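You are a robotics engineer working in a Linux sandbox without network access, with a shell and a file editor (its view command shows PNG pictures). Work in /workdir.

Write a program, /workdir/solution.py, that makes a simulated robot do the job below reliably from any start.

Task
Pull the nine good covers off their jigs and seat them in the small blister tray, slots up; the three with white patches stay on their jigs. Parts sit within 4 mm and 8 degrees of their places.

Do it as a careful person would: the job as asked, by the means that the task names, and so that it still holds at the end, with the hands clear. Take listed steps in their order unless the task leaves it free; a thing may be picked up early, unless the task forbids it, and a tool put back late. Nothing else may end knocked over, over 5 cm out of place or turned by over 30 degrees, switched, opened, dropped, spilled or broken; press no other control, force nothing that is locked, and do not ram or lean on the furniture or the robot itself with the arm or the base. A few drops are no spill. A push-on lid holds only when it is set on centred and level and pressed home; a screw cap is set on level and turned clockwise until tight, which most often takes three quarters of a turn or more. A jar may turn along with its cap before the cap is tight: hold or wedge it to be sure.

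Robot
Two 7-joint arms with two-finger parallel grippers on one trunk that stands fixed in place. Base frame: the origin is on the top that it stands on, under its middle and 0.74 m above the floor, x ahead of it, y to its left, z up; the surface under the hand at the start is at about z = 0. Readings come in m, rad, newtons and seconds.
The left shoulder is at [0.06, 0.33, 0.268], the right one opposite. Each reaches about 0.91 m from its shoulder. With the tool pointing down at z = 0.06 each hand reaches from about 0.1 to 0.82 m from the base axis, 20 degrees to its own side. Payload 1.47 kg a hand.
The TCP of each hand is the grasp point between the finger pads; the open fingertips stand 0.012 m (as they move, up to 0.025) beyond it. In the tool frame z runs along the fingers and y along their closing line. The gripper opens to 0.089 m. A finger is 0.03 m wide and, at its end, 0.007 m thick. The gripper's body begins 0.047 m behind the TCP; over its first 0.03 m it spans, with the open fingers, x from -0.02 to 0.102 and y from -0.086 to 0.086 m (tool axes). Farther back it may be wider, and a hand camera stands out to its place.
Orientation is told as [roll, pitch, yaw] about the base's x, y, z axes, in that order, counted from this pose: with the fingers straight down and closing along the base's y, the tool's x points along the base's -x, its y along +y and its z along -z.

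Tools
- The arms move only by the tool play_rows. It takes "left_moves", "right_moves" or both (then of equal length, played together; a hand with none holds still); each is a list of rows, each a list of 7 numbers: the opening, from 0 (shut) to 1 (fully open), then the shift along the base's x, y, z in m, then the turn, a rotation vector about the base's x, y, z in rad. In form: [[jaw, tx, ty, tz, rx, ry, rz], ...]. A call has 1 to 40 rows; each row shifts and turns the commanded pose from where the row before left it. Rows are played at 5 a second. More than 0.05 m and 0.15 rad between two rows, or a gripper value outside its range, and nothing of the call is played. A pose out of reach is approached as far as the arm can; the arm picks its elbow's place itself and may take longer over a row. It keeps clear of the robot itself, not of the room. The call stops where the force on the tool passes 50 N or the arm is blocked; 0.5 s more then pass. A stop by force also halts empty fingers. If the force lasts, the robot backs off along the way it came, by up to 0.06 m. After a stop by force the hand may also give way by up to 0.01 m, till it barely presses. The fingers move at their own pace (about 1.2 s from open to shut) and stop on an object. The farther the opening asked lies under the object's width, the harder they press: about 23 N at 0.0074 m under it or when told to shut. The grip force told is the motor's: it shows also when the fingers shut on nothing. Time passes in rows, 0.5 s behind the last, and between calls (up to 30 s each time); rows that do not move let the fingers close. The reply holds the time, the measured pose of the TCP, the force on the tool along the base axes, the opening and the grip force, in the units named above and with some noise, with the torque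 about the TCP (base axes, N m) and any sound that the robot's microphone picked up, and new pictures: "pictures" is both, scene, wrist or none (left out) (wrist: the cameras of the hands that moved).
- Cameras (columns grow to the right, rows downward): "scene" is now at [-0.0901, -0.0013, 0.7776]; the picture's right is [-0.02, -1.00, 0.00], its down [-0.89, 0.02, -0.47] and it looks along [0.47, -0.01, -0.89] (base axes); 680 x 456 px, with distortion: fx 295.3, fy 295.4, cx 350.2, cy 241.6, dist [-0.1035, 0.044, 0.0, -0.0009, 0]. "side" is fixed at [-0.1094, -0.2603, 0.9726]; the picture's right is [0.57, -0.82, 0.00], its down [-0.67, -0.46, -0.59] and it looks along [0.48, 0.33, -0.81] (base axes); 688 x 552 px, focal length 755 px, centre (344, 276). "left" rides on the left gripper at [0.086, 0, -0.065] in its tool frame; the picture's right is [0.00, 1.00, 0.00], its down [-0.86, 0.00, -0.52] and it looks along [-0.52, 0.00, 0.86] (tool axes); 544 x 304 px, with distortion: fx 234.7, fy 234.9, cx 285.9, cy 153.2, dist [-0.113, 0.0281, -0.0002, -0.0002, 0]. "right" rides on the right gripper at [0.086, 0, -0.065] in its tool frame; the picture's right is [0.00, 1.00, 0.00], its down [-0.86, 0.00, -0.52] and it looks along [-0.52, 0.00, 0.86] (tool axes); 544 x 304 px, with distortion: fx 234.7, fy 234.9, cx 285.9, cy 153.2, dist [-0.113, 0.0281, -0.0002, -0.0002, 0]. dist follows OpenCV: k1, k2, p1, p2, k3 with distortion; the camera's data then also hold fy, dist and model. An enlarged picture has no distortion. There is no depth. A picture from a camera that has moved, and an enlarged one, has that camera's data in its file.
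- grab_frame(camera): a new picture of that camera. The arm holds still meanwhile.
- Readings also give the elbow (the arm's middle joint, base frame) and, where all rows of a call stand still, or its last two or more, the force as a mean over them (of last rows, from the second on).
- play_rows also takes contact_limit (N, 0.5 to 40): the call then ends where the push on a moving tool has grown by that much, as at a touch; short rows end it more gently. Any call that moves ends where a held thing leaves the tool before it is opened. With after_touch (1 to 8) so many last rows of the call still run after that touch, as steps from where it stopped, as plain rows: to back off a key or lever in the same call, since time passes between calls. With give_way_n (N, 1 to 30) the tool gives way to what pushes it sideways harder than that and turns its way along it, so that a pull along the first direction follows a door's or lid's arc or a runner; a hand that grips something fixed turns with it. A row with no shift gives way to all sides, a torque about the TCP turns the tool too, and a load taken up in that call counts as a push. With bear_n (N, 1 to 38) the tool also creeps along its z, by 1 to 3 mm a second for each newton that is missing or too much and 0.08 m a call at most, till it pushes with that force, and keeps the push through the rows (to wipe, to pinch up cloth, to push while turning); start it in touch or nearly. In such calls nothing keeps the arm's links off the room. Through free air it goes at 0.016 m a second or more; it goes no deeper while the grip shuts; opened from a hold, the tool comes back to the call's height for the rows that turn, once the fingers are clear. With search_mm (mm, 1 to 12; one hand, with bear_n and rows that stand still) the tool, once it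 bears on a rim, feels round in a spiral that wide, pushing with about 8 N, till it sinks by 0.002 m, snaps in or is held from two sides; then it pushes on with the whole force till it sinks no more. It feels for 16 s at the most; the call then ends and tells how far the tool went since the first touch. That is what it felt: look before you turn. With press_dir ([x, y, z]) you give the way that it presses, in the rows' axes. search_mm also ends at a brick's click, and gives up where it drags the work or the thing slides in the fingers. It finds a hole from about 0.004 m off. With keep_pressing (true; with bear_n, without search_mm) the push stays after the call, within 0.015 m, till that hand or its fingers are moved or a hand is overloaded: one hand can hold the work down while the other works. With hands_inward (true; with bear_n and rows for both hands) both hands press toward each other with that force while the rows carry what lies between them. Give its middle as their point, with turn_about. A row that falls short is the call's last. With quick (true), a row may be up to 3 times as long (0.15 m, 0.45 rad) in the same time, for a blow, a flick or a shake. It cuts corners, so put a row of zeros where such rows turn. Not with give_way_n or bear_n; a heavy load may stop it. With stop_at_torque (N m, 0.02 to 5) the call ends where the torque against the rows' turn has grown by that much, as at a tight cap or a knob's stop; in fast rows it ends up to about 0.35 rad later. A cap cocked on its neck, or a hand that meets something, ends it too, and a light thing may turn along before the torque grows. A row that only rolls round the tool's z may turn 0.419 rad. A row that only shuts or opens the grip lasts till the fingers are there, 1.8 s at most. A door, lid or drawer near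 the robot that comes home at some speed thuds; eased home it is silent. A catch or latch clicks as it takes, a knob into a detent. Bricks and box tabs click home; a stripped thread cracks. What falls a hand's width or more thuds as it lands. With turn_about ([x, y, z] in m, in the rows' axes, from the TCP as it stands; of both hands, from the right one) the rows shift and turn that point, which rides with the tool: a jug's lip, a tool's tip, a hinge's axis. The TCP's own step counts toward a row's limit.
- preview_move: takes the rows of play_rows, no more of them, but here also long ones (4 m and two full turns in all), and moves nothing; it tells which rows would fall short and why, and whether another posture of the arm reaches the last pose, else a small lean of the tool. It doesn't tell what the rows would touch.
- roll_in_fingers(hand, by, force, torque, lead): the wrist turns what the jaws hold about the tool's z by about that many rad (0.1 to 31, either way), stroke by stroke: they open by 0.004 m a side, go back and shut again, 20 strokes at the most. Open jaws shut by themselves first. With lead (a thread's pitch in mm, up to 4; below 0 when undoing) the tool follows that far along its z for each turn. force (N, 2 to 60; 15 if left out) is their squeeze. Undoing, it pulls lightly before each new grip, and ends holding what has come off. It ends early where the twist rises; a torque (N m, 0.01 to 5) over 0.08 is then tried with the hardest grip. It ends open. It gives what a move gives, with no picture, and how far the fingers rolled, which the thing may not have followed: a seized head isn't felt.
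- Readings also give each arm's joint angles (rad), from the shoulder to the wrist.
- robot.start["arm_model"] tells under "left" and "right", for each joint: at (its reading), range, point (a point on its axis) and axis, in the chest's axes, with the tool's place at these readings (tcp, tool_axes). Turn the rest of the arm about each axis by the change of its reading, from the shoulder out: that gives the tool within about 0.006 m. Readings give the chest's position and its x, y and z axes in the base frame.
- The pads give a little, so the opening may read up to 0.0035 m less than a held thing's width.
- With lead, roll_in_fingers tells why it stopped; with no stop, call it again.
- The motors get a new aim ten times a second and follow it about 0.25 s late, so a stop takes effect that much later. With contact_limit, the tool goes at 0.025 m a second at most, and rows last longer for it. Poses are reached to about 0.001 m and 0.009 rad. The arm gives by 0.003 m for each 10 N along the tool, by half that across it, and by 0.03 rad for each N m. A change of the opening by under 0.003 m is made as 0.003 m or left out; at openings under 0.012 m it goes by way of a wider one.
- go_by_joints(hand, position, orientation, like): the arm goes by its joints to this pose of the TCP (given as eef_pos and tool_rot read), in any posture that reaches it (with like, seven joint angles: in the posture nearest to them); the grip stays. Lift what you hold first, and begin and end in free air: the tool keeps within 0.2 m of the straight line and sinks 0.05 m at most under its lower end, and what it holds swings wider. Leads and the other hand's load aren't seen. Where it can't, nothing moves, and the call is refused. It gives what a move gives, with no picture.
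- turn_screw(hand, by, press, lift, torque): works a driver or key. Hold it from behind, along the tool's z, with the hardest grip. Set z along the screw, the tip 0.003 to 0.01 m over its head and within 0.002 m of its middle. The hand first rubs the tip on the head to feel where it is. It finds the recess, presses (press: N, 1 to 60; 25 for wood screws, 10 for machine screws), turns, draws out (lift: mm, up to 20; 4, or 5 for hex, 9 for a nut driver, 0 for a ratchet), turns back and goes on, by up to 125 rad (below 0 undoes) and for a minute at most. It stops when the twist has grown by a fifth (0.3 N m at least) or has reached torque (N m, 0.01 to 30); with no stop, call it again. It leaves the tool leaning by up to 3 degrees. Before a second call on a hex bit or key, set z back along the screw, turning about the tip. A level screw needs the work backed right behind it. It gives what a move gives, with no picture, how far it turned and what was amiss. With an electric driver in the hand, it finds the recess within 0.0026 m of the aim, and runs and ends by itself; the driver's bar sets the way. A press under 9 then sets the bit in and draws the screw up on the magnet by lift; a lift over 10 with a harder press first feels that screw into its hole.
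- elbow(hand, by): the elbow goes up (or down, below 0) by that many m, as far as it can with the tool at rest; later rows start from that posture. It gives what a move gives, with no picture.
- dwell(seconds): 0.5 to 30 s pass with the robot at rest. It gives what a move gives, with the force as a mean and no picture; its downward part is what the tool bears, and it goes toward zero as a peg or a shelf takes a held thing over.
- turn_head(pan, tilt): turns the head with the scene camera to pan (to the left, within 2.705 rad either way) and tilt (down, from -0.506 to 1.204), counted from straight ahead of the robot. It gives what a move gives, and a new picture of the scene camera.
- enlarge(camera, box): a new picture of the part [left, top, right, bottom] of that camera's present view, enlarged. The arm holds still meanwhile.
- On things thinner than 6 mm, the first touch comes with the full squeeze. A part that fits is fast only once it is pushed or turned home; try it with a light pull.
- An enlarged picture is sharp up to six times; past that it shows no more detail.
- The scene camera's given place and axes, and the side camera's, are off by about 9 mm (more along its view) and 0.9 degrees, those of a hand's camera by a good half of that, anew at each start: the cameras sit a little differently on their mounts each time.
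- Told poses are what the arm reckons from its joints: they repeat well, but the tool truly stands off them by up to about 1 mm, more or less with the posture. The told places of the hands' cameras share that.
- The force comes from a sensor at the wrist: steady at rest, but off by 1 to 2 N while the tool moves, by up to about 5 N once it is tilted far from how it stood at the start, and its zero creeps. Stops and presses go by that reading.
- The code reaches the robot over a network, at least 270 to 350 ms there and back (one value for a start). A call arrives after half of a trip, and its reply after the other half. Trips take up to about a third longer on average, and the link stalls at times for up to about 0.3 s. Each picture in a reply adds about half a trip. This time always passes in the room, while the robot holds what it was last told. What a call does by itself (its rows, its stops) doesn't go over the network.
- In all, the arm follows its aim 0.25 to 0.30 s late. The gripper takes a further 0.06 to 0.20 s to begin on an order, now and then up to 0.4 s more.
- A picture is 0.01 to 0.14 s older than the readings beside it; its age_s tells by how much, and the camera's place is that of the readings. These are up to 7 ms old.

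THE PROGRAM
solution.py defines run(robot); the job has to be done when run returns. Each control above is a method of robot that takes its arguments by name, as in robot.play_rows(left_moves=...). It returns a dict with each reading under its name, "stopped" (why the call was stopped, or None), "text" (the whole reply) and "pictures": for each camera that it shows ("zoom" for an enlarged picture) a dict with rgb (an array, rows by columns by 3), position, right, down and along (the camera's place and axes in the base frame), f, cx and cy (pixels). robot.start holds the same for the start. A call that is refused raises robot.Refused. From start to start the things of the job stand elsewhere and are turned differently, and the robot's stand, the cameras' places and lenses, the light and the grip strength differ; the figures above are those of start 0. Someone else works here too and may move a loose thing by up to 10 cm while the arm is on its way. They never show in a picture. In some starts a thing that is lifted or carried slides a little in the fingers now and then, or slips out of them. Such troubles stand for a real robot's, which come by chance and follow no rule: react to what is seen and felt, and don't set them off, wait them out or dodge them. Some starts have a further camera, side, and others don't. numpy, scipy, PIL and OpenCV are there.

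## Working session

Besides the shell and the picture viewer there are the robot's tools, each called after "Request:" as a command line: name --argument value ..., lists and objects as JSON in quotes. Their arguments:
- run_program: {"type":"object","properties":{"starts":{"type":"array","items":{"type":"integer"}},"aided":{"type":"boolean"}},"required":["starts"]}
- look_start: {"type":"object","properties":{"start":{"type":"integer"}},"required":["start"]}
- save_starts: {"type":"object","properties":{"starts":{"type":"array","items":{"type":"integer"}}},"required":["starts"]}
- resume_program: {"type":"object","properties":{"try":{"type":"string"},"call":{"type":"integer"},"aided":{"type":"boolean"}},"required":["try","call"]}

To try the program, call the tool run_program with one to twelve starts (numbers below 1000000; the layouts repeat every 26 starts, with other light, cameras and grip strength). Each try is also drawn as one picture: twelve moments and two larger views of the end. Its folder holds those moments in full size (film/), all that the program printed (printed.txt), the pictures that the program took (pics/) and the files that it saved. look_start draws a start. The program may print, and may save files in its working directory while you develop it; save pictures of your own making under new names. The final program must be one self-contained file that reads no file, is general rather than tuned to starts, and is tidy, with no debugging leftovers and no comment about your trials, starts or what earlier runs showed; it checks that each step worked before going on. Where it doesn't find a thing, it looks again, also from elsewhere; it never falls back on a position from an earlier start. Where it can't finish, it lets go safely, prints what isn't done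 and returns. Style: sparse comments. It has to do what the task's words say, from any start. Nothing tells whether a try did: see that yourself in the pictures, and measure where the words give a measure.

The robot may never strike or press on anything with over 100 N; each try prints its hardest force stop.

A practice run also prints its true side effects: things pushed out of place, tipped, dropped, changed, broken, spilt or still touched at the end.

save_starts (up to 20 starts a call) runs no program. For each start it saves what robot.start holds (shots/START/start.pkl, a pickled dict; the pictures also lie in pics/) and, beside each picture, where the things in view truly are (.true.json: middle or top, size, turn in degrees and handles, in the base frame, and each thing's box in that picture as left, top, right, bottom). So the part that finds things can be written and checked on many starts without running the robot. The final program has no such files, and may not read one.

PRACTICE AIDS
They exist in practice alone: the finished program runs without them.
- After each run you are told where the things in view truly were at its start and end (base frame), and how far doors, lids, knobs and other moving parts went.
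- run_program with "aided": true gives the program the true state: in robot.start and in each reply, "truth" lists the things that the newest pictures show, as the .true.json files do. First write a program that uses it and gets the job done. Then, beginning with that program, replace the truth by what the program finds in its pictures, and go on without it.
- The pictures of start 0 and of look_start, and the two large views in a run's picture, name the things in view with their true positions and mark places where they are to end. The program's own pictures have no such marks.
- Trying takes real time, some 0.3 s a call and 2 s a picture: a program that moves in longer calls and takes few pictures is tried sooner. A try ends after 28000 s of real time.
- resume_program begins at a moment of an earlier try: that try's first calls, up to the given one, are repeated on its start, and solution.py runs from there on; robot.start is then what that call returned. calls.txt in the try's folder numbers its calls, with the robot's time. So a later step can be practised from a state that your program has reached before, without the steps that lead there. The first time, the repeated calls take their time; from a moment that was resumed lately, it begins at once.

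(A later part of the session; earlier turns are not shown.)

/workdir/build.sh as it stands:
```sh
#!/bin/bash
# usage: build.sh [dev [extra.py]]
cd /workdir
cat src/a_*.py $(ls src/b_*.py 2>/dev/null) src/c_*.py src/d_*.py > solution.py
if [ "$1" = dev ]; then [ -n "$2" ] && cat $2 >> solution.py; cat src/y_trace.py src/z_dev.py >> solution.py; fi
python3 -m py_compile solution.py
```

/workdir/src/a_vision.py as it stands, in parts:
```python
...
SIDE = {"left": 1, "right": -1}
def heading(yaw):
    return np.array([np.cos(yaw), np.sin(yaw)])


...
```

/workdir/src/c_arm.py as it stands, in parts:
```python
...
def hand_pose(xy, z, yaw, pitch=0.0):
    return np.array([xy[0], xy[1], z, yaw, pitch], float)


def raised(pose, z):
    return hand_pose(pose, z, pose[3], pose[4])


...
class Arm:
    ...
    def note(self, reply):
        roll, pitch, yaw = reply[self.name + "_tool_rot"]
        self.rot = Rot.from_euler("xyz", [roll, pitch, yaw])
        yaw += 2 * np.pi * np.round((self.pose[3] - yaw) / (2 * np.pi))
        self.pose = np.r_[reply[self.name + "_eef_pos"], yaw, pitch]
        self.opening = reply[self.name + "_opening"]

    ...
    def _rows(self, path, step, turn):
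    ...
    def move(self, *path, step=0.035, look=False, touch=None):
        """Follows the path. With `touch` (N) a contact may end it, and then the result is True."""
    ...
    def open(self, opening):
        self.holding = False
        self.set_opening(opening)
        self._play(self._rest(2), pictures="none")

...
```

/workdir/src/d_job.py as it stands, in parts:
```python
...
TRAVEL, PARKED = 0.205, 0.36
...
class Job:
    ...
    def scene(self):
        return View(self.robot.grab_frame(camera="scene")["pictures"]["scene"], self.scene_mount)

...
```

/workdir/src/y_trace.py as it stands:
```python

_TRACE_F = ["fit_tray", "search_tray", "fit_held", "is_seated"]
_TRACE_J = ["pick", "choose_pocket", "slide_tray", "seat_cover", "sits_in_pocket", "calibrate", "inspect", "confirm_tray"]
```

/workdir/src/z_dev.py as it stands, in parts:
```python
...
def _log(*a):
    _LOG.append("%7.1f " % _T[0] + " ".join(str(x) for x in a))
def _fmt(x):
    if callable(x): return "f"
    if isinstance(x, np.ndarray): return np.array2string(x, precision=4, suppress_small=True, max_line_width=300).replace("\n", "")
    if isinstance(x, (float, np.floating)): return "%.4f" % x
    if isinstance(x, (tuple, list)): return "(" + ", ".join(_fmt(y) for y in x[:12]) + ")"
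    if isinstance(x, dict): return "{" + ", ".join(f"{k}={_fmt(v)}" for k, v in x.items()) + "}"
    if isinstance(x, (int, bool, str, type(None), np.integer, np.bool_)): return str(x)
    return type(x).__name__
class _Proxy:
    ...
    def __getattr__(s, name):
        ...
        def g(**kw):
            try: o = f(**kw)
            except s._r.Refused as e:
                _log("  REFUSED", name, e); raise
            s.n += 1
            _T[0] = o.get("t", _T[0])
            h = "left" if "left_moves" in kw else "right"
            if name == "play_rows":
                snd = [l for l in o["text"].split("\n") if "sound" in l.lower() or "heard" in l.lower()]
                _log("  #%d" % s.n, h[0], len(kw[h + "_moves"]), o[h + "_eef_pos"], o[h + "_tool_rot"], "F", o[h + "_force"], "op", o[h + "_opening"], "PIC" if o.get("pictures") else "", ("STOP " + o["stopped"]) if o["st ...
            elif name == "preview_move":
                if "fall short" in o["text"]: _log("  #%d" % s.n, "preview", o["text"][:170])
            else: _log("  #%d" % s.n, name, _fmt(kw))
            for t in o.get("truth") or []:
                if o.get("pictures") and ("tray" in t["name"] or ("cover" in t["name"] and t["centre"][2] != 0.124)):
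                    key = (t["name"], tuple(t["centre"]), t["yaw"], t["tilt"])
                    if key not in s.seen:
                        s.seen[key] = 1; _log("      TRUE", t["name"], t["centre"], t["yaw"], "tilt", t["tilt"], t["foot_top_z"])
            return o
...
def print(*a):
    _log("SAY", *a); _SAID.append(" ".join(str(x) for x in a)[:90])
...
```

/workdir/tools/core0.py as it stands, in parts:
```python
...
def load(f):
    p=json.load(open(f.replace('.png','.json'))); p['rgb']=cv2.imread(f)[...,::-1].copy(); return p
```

```bash
cd /workdir && cat src/a_vision.py; ls; ls tools runs tries 2>/dev/null | head -120
```

```text
"""Moves the nine good covers from their jigs into the pockets of the blister tray.

Poses on the table are (x, y, yaw); poses of a hand are (x, y, z, yaw, pitch). A hand's own
frame has z up, y along the closing line, and its camera at -x looking toward +x.
"""
import itertools

import cv2
import numpy as np
from scipy.ndimage import map_coordinates, uniform_filter1d
from scipy.optimize import least_squares
from scipy.spatial import cKDTree
from scipy.spatial.transform import Rotation as Rot

LENGTH, WIDTH, HEIGHT = 0.072, 0.0245, 0.031
SLOT_GAP = 0.0284
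JIG_TOP = 0.139
COVERS, GOOD = 12, 9

TRAY_HALF = np.array([0.127, 0.065])
TRAY_RIM, TRAY_FLOOR, TRAY_DRAFT = 0.015, 0.004, 0.002
SEAT_TOP = TRAY_FLOOR + HEIGHT
POCKETS = np.array([(0.081 * i, 0.0417 * j) for j in (-1, 0, 1) for i in (-1, 0, 1)])

CAMERA_AT = np.array([-0.086, 0.0, 0.065])
CAMERA_TILT = np.arctan2(0.52, 0.86)
SIDE = {"left": 1, "right": -1}


def heading(yaw):
    return np.array([np.cos(yaw), np.sin(yaw)])


def turned(points, yaw):
    c, s = np.cos(yaw), np.sin(yaw)
    return np.asarray(points, float) @ np.array([[c, s], [-s, c]])


def placed(points, pose):
    return turned(points, pose[2]) + pose[:2]


def half_turn(angle):
    """The angle modulo 180 degrees, nearest to zero."""
    return (angle + np.pi / 2) % np.pi - np.pi / 2


def at_height(points, z):
    points = np.asarray(points, float)
    return np.concatenate([points, np.full(points.shape[:-1] + (1,), z)], -1)


def outline(low, high, step=0.008):
    corners = np.array([low, (high[0], low[1]), high, (low[0], high[1])], float)
    return np.concatenate([np.linspace(a, b, int(np.linalg.norm(b - a) / step) + 1, endpoint=False)
                           for a, b in zip(corners, np.roll(corners, -1, 0))])


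def apart(a, b):
    return float(np.hypot(a[0] - b[0], a[1] - b[1]))


# ---------------------------------------------------------------- pictures

class View:
    """A picture with its camera; `mount` corrects the told place and axes, in camera axes."""

    def __init__(self, picture, mount=np.zeros(6)):
        self.rgb = np.asarray(picture["rgb"], np.float32)
        self.told_at = np.array(picture["position"], float)
        axes = np.array([picture["right"], picture["down"], picture["along"]], float).T
        self.told_axes = Rot.from_matrix(axes).as_matrix()
        self.f = np.array([picture["f"], picture.get("fy", picture["f"])], float)
        self.c = np.array([picture["cx"], picture["cy"]], float)
        self.dist = np.array(picture.get("dist", np.zeros(5)), float)
        self.mount(mount)

    def mount(self, mount):
        self.at = self.told_at + self.told_axes @ mount[:3]
        self.axes = self.told_axes @ Rot.from_rotvec(mount[3:]).as_matrix()

    def _distort(self, n):
        k1, k2, p1, p2, k3 = self.dist
        x, y = n[..., 0], n[..., 1]
        r = x * x + y * y
        g = 1 + r * (k1 + r * (k2 + r * k3))
        return np.stack([x * g + 2 * p1 * x * y + p2 * (r + 2 * x * x),
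                         y * g + p1 * (r + 2 * y * y) + 2 * p2 * x * y], -1)

    def project(self, points):
        q = (np.asarray(points, float) - self.at) @ self.axes
        n = q[..., :2] / np.maximum(q[..., 2:], 1e-4)
        far = np.linalg.norm(n, axis=-1, keepdims=True) > 2.2
        return np.where(far, -1e4, self._distort(np.clip(n, -3, 3)) * self.f + self.c)

    def rays(self, pixels):
        seen = (np.asarray(pixels, float) - self.c) / self.f
        n = seen.copy()
        for _ in range(12 if self.dist.any() else 0):
            n += seen - self._distort(n)
        return at_height(n, 1.0) @ self.axes.T

    def on_plane(self, pixels, z):
        rays = self.rays(pixels)
        return self.at[:2] + rays[..., :2] * (z - self.at[2]) / np.minimum(rays[..., 2:], -1e-3)

    def sample(self, image, points, outside=np.nan):
        pixels = self.project(points)
        return map_coordinates(image, [pixels[..., 1], pixels[..., 0]], order=1, cval=outside)

    def smooth(self, sigma):
        return cv2.GaussianBlur(self.rgb, (0, 0), sigma) + 1


def is_orange(rgb):
    return (rgb[..., 0] > 1.3 * rgb[..., 1]) & (rgb[..., 0] > 1.35 * rgb[..., 2]) & (rgb[..., 0] > 60)


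def is_white(rgb):
    return (rgb.min(-1) > 105) & (rgb.min(-1) > 0.78 * rgb.max(-1))


def mat_colour(rgb):
    green = (rgb[..., 1] > 1.55 * rgb[..., 0]) & (rgb[..., 1] > 1.03 * rgb[..., 2]) & (rgb[..., 1] > 35)
    return np.median(rgb[green], 0) if green.sum() > 200 else np.array([42.0, 95.0, 81.0])


def mat_and_tray(view):
    """Masks of the bare green mat and of the mat as it shows, paler, through the tray."""
    rgb = view.smooth(0.8)
    mat = mat_colour(rgb)
    pale = rgb[..., 0] / rgb[..., 1] * mat[1] / mat[0]
    blue = rgb[..., 2] / rgb[..., 1] * mat[1] / mat[2]
    lit = rgb[..., 1] > 0.45 * mat[1]
    return (lit & (pale < 1.3) & (blue < 1.13),
            lit & (pale >= 1.36) & (pale < 1.95) & (blue < 1.22) & (rgb[..., 1] < 1.9 * mat[1]))


# ---------------------------------------------------------------- covers, by their slots

def find_slots(view, z):
    """Short dark dashes on a bright ground, measured on the plane at height z."""
    rgb = view.smooth(0.6)
    red = rgb[..., 0]
    size = int(0.004 * view.f[0] / abs(view.at[2] - z)) // 2 * 2 + 5
    ground = cv2.morphologyEx(red, cv2.MORPH_CLOSE, cv2.getStructuringElement(cv2.MORPH_ELLIPSE, (size, size)))
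    dark = (1 - red / ground) * (ground > 60)
    count, labels, boxes, _ = cv2.connectedComponentsWithStats((dark > 0.13).astype(np.uint8))
    slots = []
    for i in range(1, count):
        x, y, w, h, area = boxes[i]
        if area < 3 or min(x, y, red.shape[1] - x - w, red.shape[0] - y - h) < 3 or max(w, h) > 6 * size:
            continue
        window = np.s_[y - 3:y + h + 3, x - 3:x + w + 3]
        blob = (labels[window] == i).astype(np.uint8)
        near = cv2.dilate(blob, np.ones((3, 3), np.uint8))
        ring = rgb[window][cv2.dilate(blob, np.ones((5, 5), np.uint8)) > near]
        peak, colour = dark[window][blob > 0].max(), np.median(ring, 0)
        if peak < 0.17 or np.percentile(ring[:, 0], 8) < 0.66 * colour[0]:
            continue
        if not (is_orange(colour) or is_white(colour)):
            continue
        weight = np.maximum(dark[window] - 0.2 * peak, 0) * near
        rows, cols = np.nonzero(weight)
        pixels = np.stack([cols + x - 3, rows + y - 3], 1)
        spread, axes = np.linalg.eigh(np.cov(view.on_plane(pixels, z).T, aweights=weight[rows, cols], bias=True))
        width, length = np.sqrt(12 * np.maximum(spread, 0))
        if 0.004 < length < 0.008 and width < 0.85 * length:
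            pixel = np.average(pixels, 0, weight[rows, cols])
            slots.append(dict(pixel=pixel, at=view.on_plane(pixel, z), across=axes[:, 1], length=length))
    return slots


def find_backs(view, z, slack=0.004):
    """Upright covers whose backs lie near height z: pose, slot pixels and share of white."""
    backs = []
    patch = np.stack(np.meshgrid(np.linspace(-0.027, 0.027, 19), np.linspace(-0.005, 0.005, 5)), -1)
    for a, b in itertools.combinations(find_slots(view, z), 2):
        span = b["at"] - a["at"]
        gap = np.linalg.norm(span)
        if abs(gap - SLOT_GAP) > slack or max(abs(span @ a["across"]), abs(span @ b["across"])) > 0.45 * gap:
            continue
        pose = np.r_[(a["at"] + b["at"]) / 2, np.arctan2(span[1], span[0])]
        points = at_height(placed(patch.reshape(-1, 2), pose), z - 0.001)
        rgb = np.stack([view.sample(view.rgb[..., k], points) for k in range(3)], 1)
        rgb = rgb[np.isfinite(rgb[:, 0])]
        orange, white = is_orange(rgb).mean(), is_white(rgb).mean()
        if orange + white > 0.75:
            backs.append(dict(pose=pose, pixels=np.array([a["pixel"], b["pixel"]]), gap=gap, white=white,
                              lengths=np.array([a["length"], b["length"]])))
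    return backs


def slot_points(pose, z):
    return at_height(placed([(-SLOT_GAP / 2, 0), (SLOT_GAP / 2, 0)], pose), z)


def group_sightings(views, z, known):
    """Poses of the covers seen in the views (the known ones first) and who saw which."""
    poses, sightings = [np.array(pose) for pose in known], []
    for view in views:
        for back in view.backs:
            pose = np.r_[view.on_plane(back["pixels"], z).mean(0), back["pose"][2]]
            same = [k for k, other in enumerate(poses) if apart(pose, other) < 0.04]
            if not same:
                poses.append(pose)
            k = min(same, key=lambda k: apart(pose, poses[k])) if same else len(poses) - 1
            flip = np.cos(pose[2] - poses[k][2]) < 0
            sightings.append((view, k, back["pixels"][::-1] if flip else back["pixels"], back["white"]))
    return poses, sightings


def adjust(views, poses, sightings, top=None):
    """Fits the camera's mount to the slots; without `top` also the covers' poses and height."""
    start = np.r_[np.zeros(6), JIG_TOP if top is None else top, np.ravel(poses)]
    free = len(start) if top is None else 6
    leeway = np.r_[[0.02] * 3, [0.04] * 3, 0.03, [0.5, 0.5, 5.0] * len(poses)]

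    def misfit(values):
        x = np.r_[values, start[free:]]
        for view in views:
            view.mount(x[:6])
        errors = [view.project(slot_points(x[7 + 3 * k:10 + 3 * k], x[6])) - pixels
                  for view, k, pixels, _ in sightings]
        return np.r_[np.ravel(errors), (x - start) / leeway]

    x = start[:free]
    for scale in (10.0, 0.4):
        x = least_squares(misfit, x, x_scale=0.01, loss="soft_l1", f_scale=scale, max_nfev=60).x
    errors = np.abs(misfit(x)[:4 * len(sightings)]).reshape(-1, 4).max(1)
    x = np.r_[x, start[free:]]
    return x[:6], x[6], x[7:].reshape(-1, 3), errors


# ---------------------------------------------------------------- the tray, by its outline

def search_tray(view, cell=0.003):
    """Best place for the tray anywhere within reach, with a score of up to one."""
    xs, ys = np.arange(-0.3, 0.75, cell), np.arange(-0.7, 0.7, cell)
    grid = at_height(np.stack(np.meshgrid(xs, ys, indexing="ij"), -1), TRAY_RIM)
    mat, tray = (view.sample(mask.astype(np.float32), grid, 0.0) for mask in mat_and_tray(view))
    steps = np.arange(-56, 57) * cell
    window = np.stack(np.meshgrid(steps, steps, indexing="ij"), -1)
    best = (-1.0, None)
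    for yaw in np.radians(np.arange(0, 180, 2.0)):
        beyond = (np.abs(turned(window, -yaw)) - TRAY_HALF).max(-1)
        inner = (beyond < 0) * (1.0 + 2.0 * (beyond > -0.012))
        kernel = inner / inner.sum() - 0.5 * ((beyond > 0) & (beyond < 0.015)) / ((beyond > 0) & (beyond < 0.015)).sum()
        score = cv2.filter2D(tray - mat, -1, kernel.astype(np.float32), borderType=cv2.BORDER_CONSTANT) / 1.5
        i, j = np.unravel_index(score.argmax(), score.shape)
        if score[i, j] > best[0]:
            best = (float(score[i, j]), np.array([xs[i], ys[j], yaw]))
    return best


def rim_response(view, pose, span, step):
    """For each side of the tray: how much each offset from it looks like the rim's outer edge."""
    rgb = view.smooth(0.5)
    mat_rgb = mat_colour(rgb)
    pale = (rgb[..., 0] - rgb[..., 1] * mat_rgb[0] / mat_rgb[1]) / mat_rgb[1]
    mat = mat_and_tray(view)[0].astype(np.float32)
    clear = ((rgb[..., 1] > 0.6 * mat_rgb[1]) & (rgb[..., 0] < 1.04 * rgb[..., 1])).astype(np.float32)
    offsets = np.arange(-span, span + step / 2, step)
    pixel = abs(view.at[2]) / view.f[0]
    sides = []
    for axis, sign in itertools.product((0, 1), (-1, 1)):
        out, along = np.eye(2)[axis] * sign, np.eye(2)[1 - axis]
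        stations = np.arange(0.006 - TRAY_HALF[1 - axis], TRAY_HALF[1 - axis] - 0.005, 0.001)
        edge = stations[:, None, None] * along + (TRAY_HALF[axis] + offsets)[:, None] * out

        def look(image, shift, z=TRAY_RIM):
            return view.sample(image, at_height(placed(edge + shift * out, pose), z))

        def drop(shift, z):
            change = np.nan_to_num(look(pale, shift - 0.8 * pixel, z) - look(pale, shift + 0.8 * pixel, z))
            return np.tanh(np.maximum(uniform_filter1d(change, 5, 0), 0) / 0.3)

        lean = (turned(view.at[:2] - pose[:2], -pose[2]) @ out - TRAY_HALF[axis]) / view.at[2]
        wall = max(TRAY_DRAFT + lean * TRAY_RIM, 0)
        valid = np.nan_to_num(look(clear, -0.003) * look(mat, wall + 0.002 + 1.5 * pixel))
        response = drop(0, TRAY_RIM) * valid
        if wall > 0.002:
            response += 0.4 * drop(TRAY_DRAFT, 0.0) * valid
        sides.append((axis, sign, stations, offsets, response))
    return sides


def fit_tray(view, pose, span=0.012):
    """Refined pose, and the lengths of rim that were found on its ends and on its long sides."""
    pose = np.array(pose, float)
    for span, step in ((span, 0.0004), (0.002, 0.0001)):
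        sides = rim_response(view, pose, 2 * span, step)
        shifts = np.arange(-span, span + step / 2, step)
        best = None
        for turn in shifts[::2] / TRAY_HALF[0]:
            scores, found = np.zeros((2, 2, len(shifts)))
            for axis, sign, stations, offsets, response in sides:
                offset = sign * (shifts + (turn if axis else -turn) * stations[:, None])
                columns = np.clip(np.round((offset - offsets[0]) / step).astype(int), 0, len(offsets) - 1)
                values = np.take_along_axis(response, columns, 1)
                scores[axis] += values.sum(0)
                found[axis] += 0.001 * (values > 0.3).sum(0)
            picks = (scores - 200 * np.abs(shifts)).argmax(1)
            total = scores[0, picks[0]] + scores[1, picks[1]]
            if best is None or total > best[0]:
                best = (total, shifts[picks], turn, found[(0, 1), picks])
        pose = np.r_[placed(best[1], pose), pose[2] + best[2]]
    return pose, best[3]
__pycache__
build.sh
pics
runs
shots
solution.py
src
start0
tools
runs:
003_start0
004_start0
005_start21
005_start25
006_start0
006_start1
006_start13
006_start9
007_start0
008_start0
009_start0
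009_start15
009_start21
010_start27
010_start28
010_start32
010_start37
010_start39
010_start45
010_start49
010_start51
010_start55
010_start60
010_start64
010_start69

tools:
base.py
core0.py
core1.py
ev.py
ev_tray.py
mont.py
summ.py
t_held.py
t_room.py
t_shape.py
t_slots.py
t_vis.py
x_shape.py
```

```bash
cd /workdir && cat tools/core0.py; ls shots | tr '\n' ' '; python3 - <<'E'
import pickle,json,numpy as np,glob
np.set_printoptions(precision=3,suppress=True,linewidth=200)
s=pickle.load(open('shots/0/start.pkl','rb'))
print(s.keys()); print(s['arm_model']['right'])
for k in range(26):
    s=pickle.load(open(f'shots/{k}/start.pkl','rb'))
    t=json.load(open(glob.glob(f'shots/{k}/pics/*scene.true.json')[0]))
    t=t if isinstance(t,list) else t.get('things',t)
    tr=[x for x in t if 'tray' in x['name']]
    cv=np.array([x['centre'][:2] for x in t if 'cover' in x['name']])
    print(k, 'plate',cv.mean(0), 'ext',cv.min(0),cv.max(0),'tray',[ (np.round(x['centre'][:2],3),x['yaw']) for x in tr], 'L',np.array(s['left_joint angles']),'R',np.array(s['right_joint angles']))
E
```

```text
import numpy as np, cv2, json, pickle
from scipy.spatial.transform import Rotation as Rot
class V:
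    def __init__(s,p):
        s.rgb=p['rgb']; s.pos=np.array(p['position'],float)
        s.R=Rot.from_matrix(np.array([p['right'],p['down'],p['along']]).T).as_matrix()
        s.K=np.array([[p['f'],0,p['cx']],[0,p.get('fy',p['f']),p['cy']],[0,0,1.]]); s.d=np.array(p.get('dist',[0]*5),float)
    def proj(s,P):
        Q=(np.asarray(P,float).reshape(-1,3)-s.pos)@s.R
        x,y=Q[:,0]/Q[:,2],Q[:,1]/Q[:,2]; r=x*x+y*y; k1,k2,p1,p2,k3=s.d
        g=1+r*(k1+r*(k2+r*k3))
        return np.c_[s.K[0,0]*(x*g+2*p1*x*y+p2*(r+2*x*x))+s.K[0,2],s.K[1,1]*(y*g+p1*(r+2*y*y)+2*p2*x*y)+s.K[1,2]]
    def plane(s,uv,z):
        n=cv2.undistortPointsIter(np.asarray(uv,float).reshape(-1,1,2),s.K,s.d,None,None,(3,30,1e-9)).reshape(-1,2)
        D=np.c_[n,np.ones(len(n))]@s.R.T
        return s.pos+D*((z-s.pos[2])/D[:,2])[:,None]
    def top(s,x0,x1,y0,y1,z,res):
        X,Y=np.meshgrid(np.arange(x1,x0,-res),np.arange(y1,y0,-res),indexing='ij')
        P=np.c_[X.ravel(),Y.ravel(),np.full(X.size,z)]
        uv=s.proj(P); Q=(P-s.pos)@s.R; uv[(Q[:,2]<0.01)|(np.hypot(Q[:,0],Q[:,1])>1.9*Q[:,2])]=-9
        uv=uv.astype(np.float32).reshape(*X.shape,2)
        return cv2.remap(s.rgb,uv[...,0],uv[...,1],cv2.INTER_LINEAR)
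def load(f):
    p=json.load(open(f.replace('.png','.json'))); p['rgb']=cv2.imread(f)[...,::-1].copy(); return p
0 1 10 11 12 13 14 15 16 17 18 19 2 20 21 22 23 24 25 3 4 5 6 7 8 9 dict_keys(['stopped', 'text', 't', 'left_eef_pos', 'left_tool_rot', 'left_force', 'left_wrist_torque', 'left_opening', 'left_grip_force', 'left_joint angles', 'left_elbow', 'right_eef_pos', 'right_tool_rot', 'right_force', 'right_wrist_torque', 'right_opening', 'right_grip_force', 'right_joint angles', 'right_elbow', 'chest position', 'chest axes', 'head pan, tilt', 'pictures', 'arm_model'])
{'at': [0.83374, -0.30089, -0.17959, 2.09579, -0.05428, 1.34321, -2.46894], 'range': [[-3.05433, 3.05433], [-2.02458, 2.05949], [-3.05433, 3.05433], [-0.05236, 3.15905], [-3.05433, 3.05433], [-1.65806, 3.10669], [-3.05433, 3.05433]], 'point': [[0.06, -0.33, 0.0], [0.06, -0.33, 0.0], [0.0016, -0.3943, 0.2799], [0.0417, -0.3641, 0.2952], [0.3187, -0.1481, 0.293], [0.3187, -0.1481, 0.293], [0.378, -0.1007, 0.1959]], 'axis': [[0.0, 0.0, 1.0], [-0.7404, 0.6722, 0.0], [-0.1992, -0.2194, 0.9551], [-0.6138, 0.7877, 0.0529], [0.7609, 0.6081, -0.2264], [-0.6243, 0.7812, 0.0001], [-0.0007, -0.0005, -1.0]], 'slides': [False, False, False, False, False, False, False], 'tcp': [0.3778, -0.1008, 0.0461], 'tool_axes': [[-1.0, -0.0015, 0.0007], [-0.0015, 1.0, -0.0005], [-0.0007, -0.0005, -1.0]]}
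0 plate [0.416 0.054] ext [ 0.38 -0.17] [0.46 0.27] tray [(array([0.187, 0.054]), -80.0)] L [ 1.157 -0.414 -0.663  2.145 -0.257  1.337 -2.541] R [ 0.834 -0.3   -0.18   2.096 -0.054  1.344 -2.47 ]
1 plate [0.416 0.054] ext [ 0.38 -0.17] [0.46 0.27] tray [(array([0.216, 0.071]), -72.0)] L [ 1.112 -0.522 -0.424  2.012 -0.208  1.611 -2.412] R [ 0.829 -0.272 -0.169  1.838 -0.045  1.573 -2.475]
2 plate [0.42  0.068] ext [ 0.38 -0.17] [0.46 0.27] tray [(array([ 0.265, -0.026]), 94.0)] L [ 0.682 -0.297 -0.26   2.128 -0.079  1.304 -2.686] R [ 1.614 -0.789 -1.007  2.142 -0.644  1.508 -2.321]
3 plate [0.42  0.041] ext [ 0.38 -0.17] [0.46 0.27] tray [(array([0.23 , 0.117]), 61.0)] L [ 1.48  -0.768 -0.761  2.    -0.508  1.728 -2.349] R [ 0.979 -0.396 -0.328  2.129 -0.127  1.391 -2.443]
4 plate [0.42  0.041] ext [ 0.38 -0.17] [0.46 0.27] tray [(array([ 0.23 , -0.115]), -93.0)] L [ 0.737 -0.236 -0.072  1.88  -0.017  1.494 -2.473] R [ 1.424 -0.539 -0.841  2.124 -0.398  1.41  -2.416]
5 plate [0.42  0.068] ext [ 0.38 -0.17] [0.46 0.27] tray [(array([ 0.192, -0.047]), -124.0)] L [ 0.908 -0.377 -0.267  2.14  -0.099  1.368 -2.464] R [ 1.122 -0.464 -0.429  1.986 -0.188  1.585 -2.409]
6 plate [ 0.374 -0.138] ext [ 0.33 -0.37] [0.41 0.07] tray [(array([ 0.192, -0.12 ]), -108.0)] L [ 0.677  0.112  0.215  1.677 -0.024  1.354 -2.244] R [-0.922 -0.613  0.426  2.121  0.241  1.588  2.578]
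7 plate [0.42  0.068] ext [ 0.38 -0.17] [0.46 0.27] tray [(array([0.216, 0.059]), -87.0)] L [ 1.037 -0.473 -0.391  2.185 -0.178  1.403 -2.426] R [ 0.922 -0.307 -0.251  1.92  -0.075  1.52  -2.457]
8 plate [0.366 0.004] ext [ 0.33 -0.22] [0.41 0.22] tray [(array([0.19 , 0.006]), -102.0)] L [ 0.878 -0.325 -0.223  2.049 -0.072  1.412 -2.464] R [ 1.367 -0.625 -0.799  2.169 -0.438  1.45  -2.416]
9 plate [0.42  0.068] ext [ 0.38 -0.17] [0.46 0.27] tray [(array([0.24 , 0.023]), -87.0)] L [ 1.436 -0.679 -0.853  2.206 -0.499  1.442 -2.363] R [ 1.014 -0.356 -0.335  1.894 -0.115  1.587 -2.445]
10 plate [0.416 0.054] ext [ 0.38 -0.17] [0.46 0.27] tray [(array([0.224, 0.107]), 122.0)] L [ 0.922 -0.538 -0.314  2.161 -0.159  1.497 -2.482] R [ 1.087 -0.4   -0.396  1.932 -0.15   1.581 -2.423]
11 plate [ 0.374 -0.088] ext [ 0.33 -0.32] [0.41 0.12] tray [(array([ 0.196, -0.072]), -81.0)] L [ 0.588  0.176  0.131  1.621 -0.024  1.346 -2.416] R [ 1.134 -0.92  -0.595  2.189 -0.471  1.758 -2.491]
12 plate [0.416 0.054] ext [ 0.38 -0.17] [0.46 0.27] tray [(array([0.262, 0.073]), -92.0)] L [ 1.374 -0.525 -0.808  2.122 -0.377  1.41  -2.44 ] R [ 0.815 -0.26  -0.152  2.124 -0.04   1.274 -2.461]
13 plate [0.42  0.041] ext [ 0.38 -0.17] [0.46 0.27] tray [(array([ 0.164, -0.005]), -76.0)] L [ 1.112 -0.525 -0.424  2.007 -0.208  1.62  -2.414] R [ 0.991 -0.353 -0.332  2.173 -0.117  1.304 -2.435]
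14 plate [0.42  0.068] ext [ 0.38 -0.17] [0.46 0.27] tray [(array([0.215, 0.042]), -110.0)] L [ 1.075 -0.496 -0.419  2.168 -0.197  1.435 -2.414] R [ 1.105 -0.456 -0.417  1.993 -0.18   1.571 -2.416]
15 plate [0.416 0.054] ext [ 0.38 -0.17] [0.46 0.27] tray [(array([0.268, 0.001]), -97.0)] L [ 0.979 -0.393 -0.326  2.126 -0.126  1.391 -2.442] R [ 1.443 -0.508 -0.857  2.105 -0.386  1.4   -2.419]
16 plate [0.416 0.054] ext [ 0.38 -0.17] [0.46 0.27] tray [(array([0.203, 0.002]), -117.0)] L [ 1.056 -0.504 -0.389  2.007 -0.185  1.607 -2.436] R [ 1.094 -0.454 -0.41   1.998 -0.176  1.566 -2.417]
17 plate [0.416 0.054] ext [ 0.38 -0.17] [0.46 0.27] tray [(array([ 0.212, -0.094]), 48.0)] L [ 0.935 -0.471 -0.312  2.168 -0.143  1.428 -2.468] R [ 1.431 -0.456 -0.857  2.105 -0.347  1.36  -2.438]
18 plate [ 0.366 -0.046] ext [ 0.33 -0.27] [0.41 0.17] tray [(array([ 0.199, -0.045]), 88.0)] L [ 0.716 -0.293  0.098  1.855  0.028  1.578 -2.332] R [-1.229 -0.461  0.955  2.098  0.379  1.342  2.721]
19 plate [ 0.37  -0.132] ext [ 0.33 -0.37] [0.41 0.07] tray [(array([ 0.178, -0.131]), -83.0)] L [ 0.873 -0.063  0.087  1.627  0.005  1.576 -2.182] R [-1.145 -0.478  0.579  1.951  0.255  1.599  2.531]
20 plate [0.42  0.068] ext [ 0.38 -0.17] [0.46 0.27] tray [(array([0.206, 0.123]), -146.0)] L [ 1.426 -0.761 -0.815  2.185 -0.527  1.539 -2.351] R [ 0.833 -0.244 -0.159  1.834 -0.038  1.548 -2.463]
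21 plate [0.416 0.054] ext [ 0.38 -0.17] [0.46 0.27] tray [(array([0.198, 0.177]), -169.0)] L [ 1.351 -0.894 -0.855  2.204 -0.632  1.613 -2.445] R [ 0.974 -0.34  -0.307  2.047 -0.101  1.424 -2.442]
22 plate [0.416 0.054] ext [ 0.38 -0.17] [0.46 0.27] tray [(array([0.232, 0.068]), -80.0)] L [ 1.073 -0.48  -0.414  2.145 -0.188  1.445 -2.414] R [ 1.445 -0.503 -0.853  2.094 -0.375  1.408 -2.424]
23 plate [ 0.374 -0.038] ext [ 0.33 -0.27] [0.41 0.17] tray [(array([ 0.237, -0.147]), 90.0)] L [ 0.464  0.079  0.188  1.653 -0.014  1.41  -2.487] R [ 1.084 -0.77  -0.415  2.138 -0.286  1.721 -2.405]
24 plate [0.416 0.054] ext [ 0.38 -0.17] [0.46 0.27] tray [(array([0.228, 0.004]), 86.0)] L [ 0.932 -0.506 -0.321  2.203 -0.155  1.424 -2.471] R [ 1.086 -0.552 -0.435  2.197 -0.223  1.454 -2.407]
25 plate [ 0.267 -0.055] ext [ 0.078 -0.233] [0.445 0.134] tray [(array([0.192, 0.171]), -105.0)] L [ 1.66  -0.644 -0.915  1.958 -0.496  1.607 -2.306] R [ 0.93  -0.337 -0.278  2.135 -0.093  1.333 -2.449]
```

```bash
cd /workdir && grep -n "preview\|SAY\|slide\|STOP" runs/010_start49/log.txt | head -70 | cut -c1-260
```

```text
17:   39.3 slide_tray(f) -> False
30:   57.9   #31 r 15 [0.2387, -0.1459, 0.0404] [-0.002, 0.002, -1.574] F [-0.1, 0.2, -0.1] op 0.0244  STOP stopped in row 14 (right hand): the force on the tool changed by as much as was asked; the commanded pose now lies on the row's line, as far along as th
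57:   82.6 slide_tray(f) -> True
70:  101.9   #56 r 15 [0.2157, -0.1606, 0.0402] [0.0, -0.002, -1.588] F [-0.1, 0.2, 0.2] op 0.0244  STOP stopped in row 14 (right hand): the force on the tool changed by as much as was asked; the commanded pose now lies on the row's line, as far along as the t
95:  126.5   #70 r 15 [0.217, -0.0798, 0.0405] [-0.005, 0.005, -1.578] F [-0.3, 0.1, -0.1] op 0.0248  STOP stopped in row 14 (right hand): the force on the tool changed by as much as was asked; the commanded pose now lies on the row's line, as far along as the
120:  151.0   #84 r 14 [0.2177, 0.001, 0.0406] [0.007, 0.005, -1.587] F [-0.4, 0.6, 0.4] op 0.0244  STOP stopped in row 13 (right hand): the force on the tool changed by as much as was asked; the commanded pose now lies on the row's line, as far along as the t
137:  166.9   #95 preview right hand would fall short: row 4 (row 4: joint 1, 2 at its end (1 is at the shoulder); short by 0.013 m and 0.0 rad; another posture of the arm reaches the last pose)
138:  166.9   #96 preview right hand would fall short: row 5 (row 5: joint 1, 2 at its end (1 is at the shoulder); short by 0.013 m and 0.0 rad; another posture of the arm reaches the last pose)
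145:  177.1   #100 r 15 [0.1763, 0.001, 0.0409] [0.0, 0.002, -1.583] F [-0.2, 0.5, 0.0] op 0.0244  STOP stopped in row 14 (right hand): the force on the tool changed by as much as was asked; the commanded pose now lies on the row's line, as far along as the to
185:  201.7 slide_tray(f) -> True
202:  223.6 SAY the right hand fell short of its aim
203:  223.6   #130 preview right hand would fall short: row 4 (row 4: joint 1, 2 at its end (1 is at the shoulder); short by 0.025 m and 0.0 rad; another posture of the arm reaches the last pose)
204:  223.6   #131 preview right hand would fall short: row 2, 5 (row 2: the arm would meet the robot's body; short by 0.156 m and 0.017 rad; another posture of the arm reaches the last pose)
205:  223.6   #132 preview right hand would fall short: row 3, 4 (row 3: joint 1, 2 at its end (1 is at the shoulder); short by 0.036 m and 0.0 rad; another posture of the arm reaches the last pose
206:  223.6   #133 preview right hand would fall short: row 2, 4, 5 (row 2: the arm would meet the robot's body; short by 0.156 m and 0.017 rad; another posture of the arm reaches the last pose)
207:  223.6   #134 preview right hand would fall short: row 4 (row 4: joint 1, 2 at its end (1 is at the shoulder); short by 0.025 m and 0.0 rad; another posture of the arm reaches the last pose)
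208:  223.6   #135 preview right hand would fall short: row 2, 5 (row 2: the arm would meet the robot's body; short by 0.156 m and 0.017 rad; another posture of the arm reaches the last pose)
209:  223.6   #136 preview right hand would fall short: row 2 (row 2: the arm would meet the robot's body; short by 0.027 m and 0.0 rad; another posture of the arm reaches the last pose)
210:  223.6   #137 preview right hand would fall short: row 2 (row 2: the arm would meet the robot's body; short by 0.156 m and 0.017 rad; another posture of the arm reaches the last pose)
213:  223.6 SAY Stopped: no pocket can be reached
214:  223.6   #138 preview right hand would fall short: row 2 (row 2: the arm would meet the robot's body; short by 0.171 m and 0.017 rad; another posture of the arm reaches the last pose)
215:  223.6   #139 preview right hand would fall short: row 2 (row 2: the arm would meet the robot's body; short by 0.171 m and 0.017 rad; another posture of the arm reaches the last pose)
216:  223.6 SAY 5 of 9 covers are seated
```

```bash
cd /workdir && python3 - <<'E'
import re
p='src/z_dev.py'
s=open(p).read()
s=s.replace('''"op", o[h + "_opening"], "PIC"''','''"op", o[h + "_opening"], "J", np.round(o[h + "_joint angles"], 2).tolist(), "PIC"''')
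s=s.replace('''            else: _log("  #%d" % s.n, name, _fmt(kw))''','''            elif name == "go_by_joints":
                h = kw["hand"]; _log("  #%d" % s.n, name, _fmt(kw), "->", o[h + "_eef_pos"], o[h + "_tool_rot"], "J", np.round(o[h + "_joint angles"], 2).tolist(), o["stopped"] or "")
            else: _log("  #%d" % s.n, name, _fmt(kw))''')
open(p,'w').write(s)
E
cat > /tmp/x_post.py <<'E'

def run(robot):
    job = Job(robot)
    R, L = job.arms["right"], job.arms["left"]
    def reset(arm, xy, z=0.3, yaw=None):
        yaw = arm.easy_yaw if yaw is None else yaw
        az = np.arctan2(*(np.array(xy) - arm.shoulder)[::-1])
        j7 = (az - yaw - np.pi + np.pi) % (2 * np.pi) - np.pi
        r = robot.go_by_joints(hand=arm.name, position=[xy[0], xy[1], z], orientation=[0, 0, float(yaw)], like=[float(az), -0.3, 0, 2.1, 0, 1.35, float(j7)])
        arm.pose[3] = yaw
        arm.note(r)
        _log(r["text"][:300].replace("\n", " "))
    L.move(hand_pose((0.33, 0.4), 0.36, 0))
    hub = (0.374, -0.038)
    R.move(hand_pose(hub, 0.3, -np.pi / 2))
    reset(R, hub)
    for r in (0.30, 0.26, 0.24, 0.22, 0.20, 0.18):
        xy = R.shoulder + r * heading(np.radians(55))
        _log("RADIUS", r)
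        try:
            R.move(hand_pose(xy, TRAVEL, -np.pi / 2))
            R.move(hand_pose(xy, 0.04, -np.pi / 2))
            R.move(hand_pose(xy, TRAVEL, -np.pi / 2))
        except Trouble as t:
            _log("trouble", t)
        try:
            R.move(raised(R.pose, TRAVEL), hand_pose(hub, 0.3, -np.pi / 2))
        except Trouble as t:
            _log("trouble", t)
        reset(R, hub)
    out = {}
    for arm, other in ((R, L), (L, R)):
        if arm is L:
            R.move(hand_pose((0.33, -0.42), 0.36, -0.2))
            L.move(hand_pose(hub, 0.3, np.pi / 2))
            reset(L, hub)
        for yaw in (arm.easy_yaw, -arm.easy_yaw):
            for x in np.arange(0.09, 0.31, 0.03):
                for y in np.arange(-0.27, 0.271, 0.045):
                    if yaw != arm.easy_yaw and y * SIDE[arm.name] > 0.05: continue
                    path = [hand_pose((x, y), TRAVEL, yaw), hand_pose((x, y), 0.04, yaw), hand_pose((x, y), TRAVEL, yaw)]
                    rows = [row for row, _ in arm._rows(path, 0.4, 0.8)]
                    t = robot._r.preview_move(**{arm.name + "_moves": rows})["text"]
                    out[arm.name, round(yaw, 2), round(x, 3), round(y, 3)] = t
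    _pickle.dump(out, open("map.pkl", "wb"))
E
./build.sh dev /tmp/x_post.py
```

```text
(no output)
```

Request:
run_program --starts '[49]' --aided true

```text
start 49: the program ran to its end; ended at 182 s after 371 calls; force stops 1, the hardest at 50 N; side effects: none; picture: runs/011_start49/film.png
truly, at the start (base frame, m): small blister tray middle [0.237, -0.147, 0.008], turned 90.0 degrees; good cover middle [0.33, 0.17, 0.124], turned -76.0 degrees; good cover middle [0.33, -0.006, 0.124], turned -85.0 degrees; good cover middle [0.33, -0.094, 0.124], turned -59.0 degrees; good cover middle [0.33, -0.27, 0.124], turned -117.0 degrees; good cover middle [0.41, 0.17, 0.124], turned -108.0 degrees; good cover middle [0.41, 0.082, 0.124], turned -82.0 degrees; good cover middle [0.41, -0.006, 0.124], turned -64.0 degrees; good cover middle [0.41, -0.182, 0.124], turned -120.0 degrees; good cover middle [0.41, -0.27, 0.124], turned -73.0 degrees; trial jig middle [0.33, -0.27, 0.086], turned -117.0 degrees; trial jig middle [0.41, -0.27, 0.086], turned -73.0 degrees; patchy cover middle [0.33, -0.182, 0.124], turned -99.0 degrees; trial jig middle [0.33, -0.182, 0.086], turned -99.0 degrees; trial jig middle [0.41, -0.182, 0.086], turned -120.0 degrees; trial jig middle [0.41, -0.006, 0.086], turned -64.0 degrees
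truly, at the end (base frame, m): small blister tray middle [0.237, -0.147, 0.008], turned 90.0 degrees; good cover middle [0.33, 0.17, 0.124], turned -76.0 degrees; good cover middle [0.33, -0.006, 0.124], turned -85.0 degrees; good cover middle [0.33, -0.094, 0.124], turned -59.0 degrees; good cover middle [0.33, -0.27, 0.124], turned -117.0 degrees; good cover middle [0.41, 0.17, 0.124], turned -108.0 degrees; good cover middle [0.41, 0.082, 0.124], turned -82.0 degrees; good cover middle [0.41, -0.006, 0.124], turned -64.0 degrees; good cover middle [0.41, -0.182, 0.124], turned -120.0 degrees; good cover middle [0.41, -0.27, 0.124], turned -73.0 degrees; patchy cover middle [0.41, -0.094, 0.124], turned -96.0 degrees; trial jig middle [0.41, -0.006, 0.086], turned -64.0 degrees; trial jig middle [0.33, -0.006, 0.086], turned -85.0 degrees; trial jig middle [0.41, -0.094, 0.086], turned -96.0 degrees; trial jig middle [0.33, -0.094, 0.086], turned -59.0 degrees; patchy cover middle [0.33, 0.082, 0.124], turned -112.0 degrees
```

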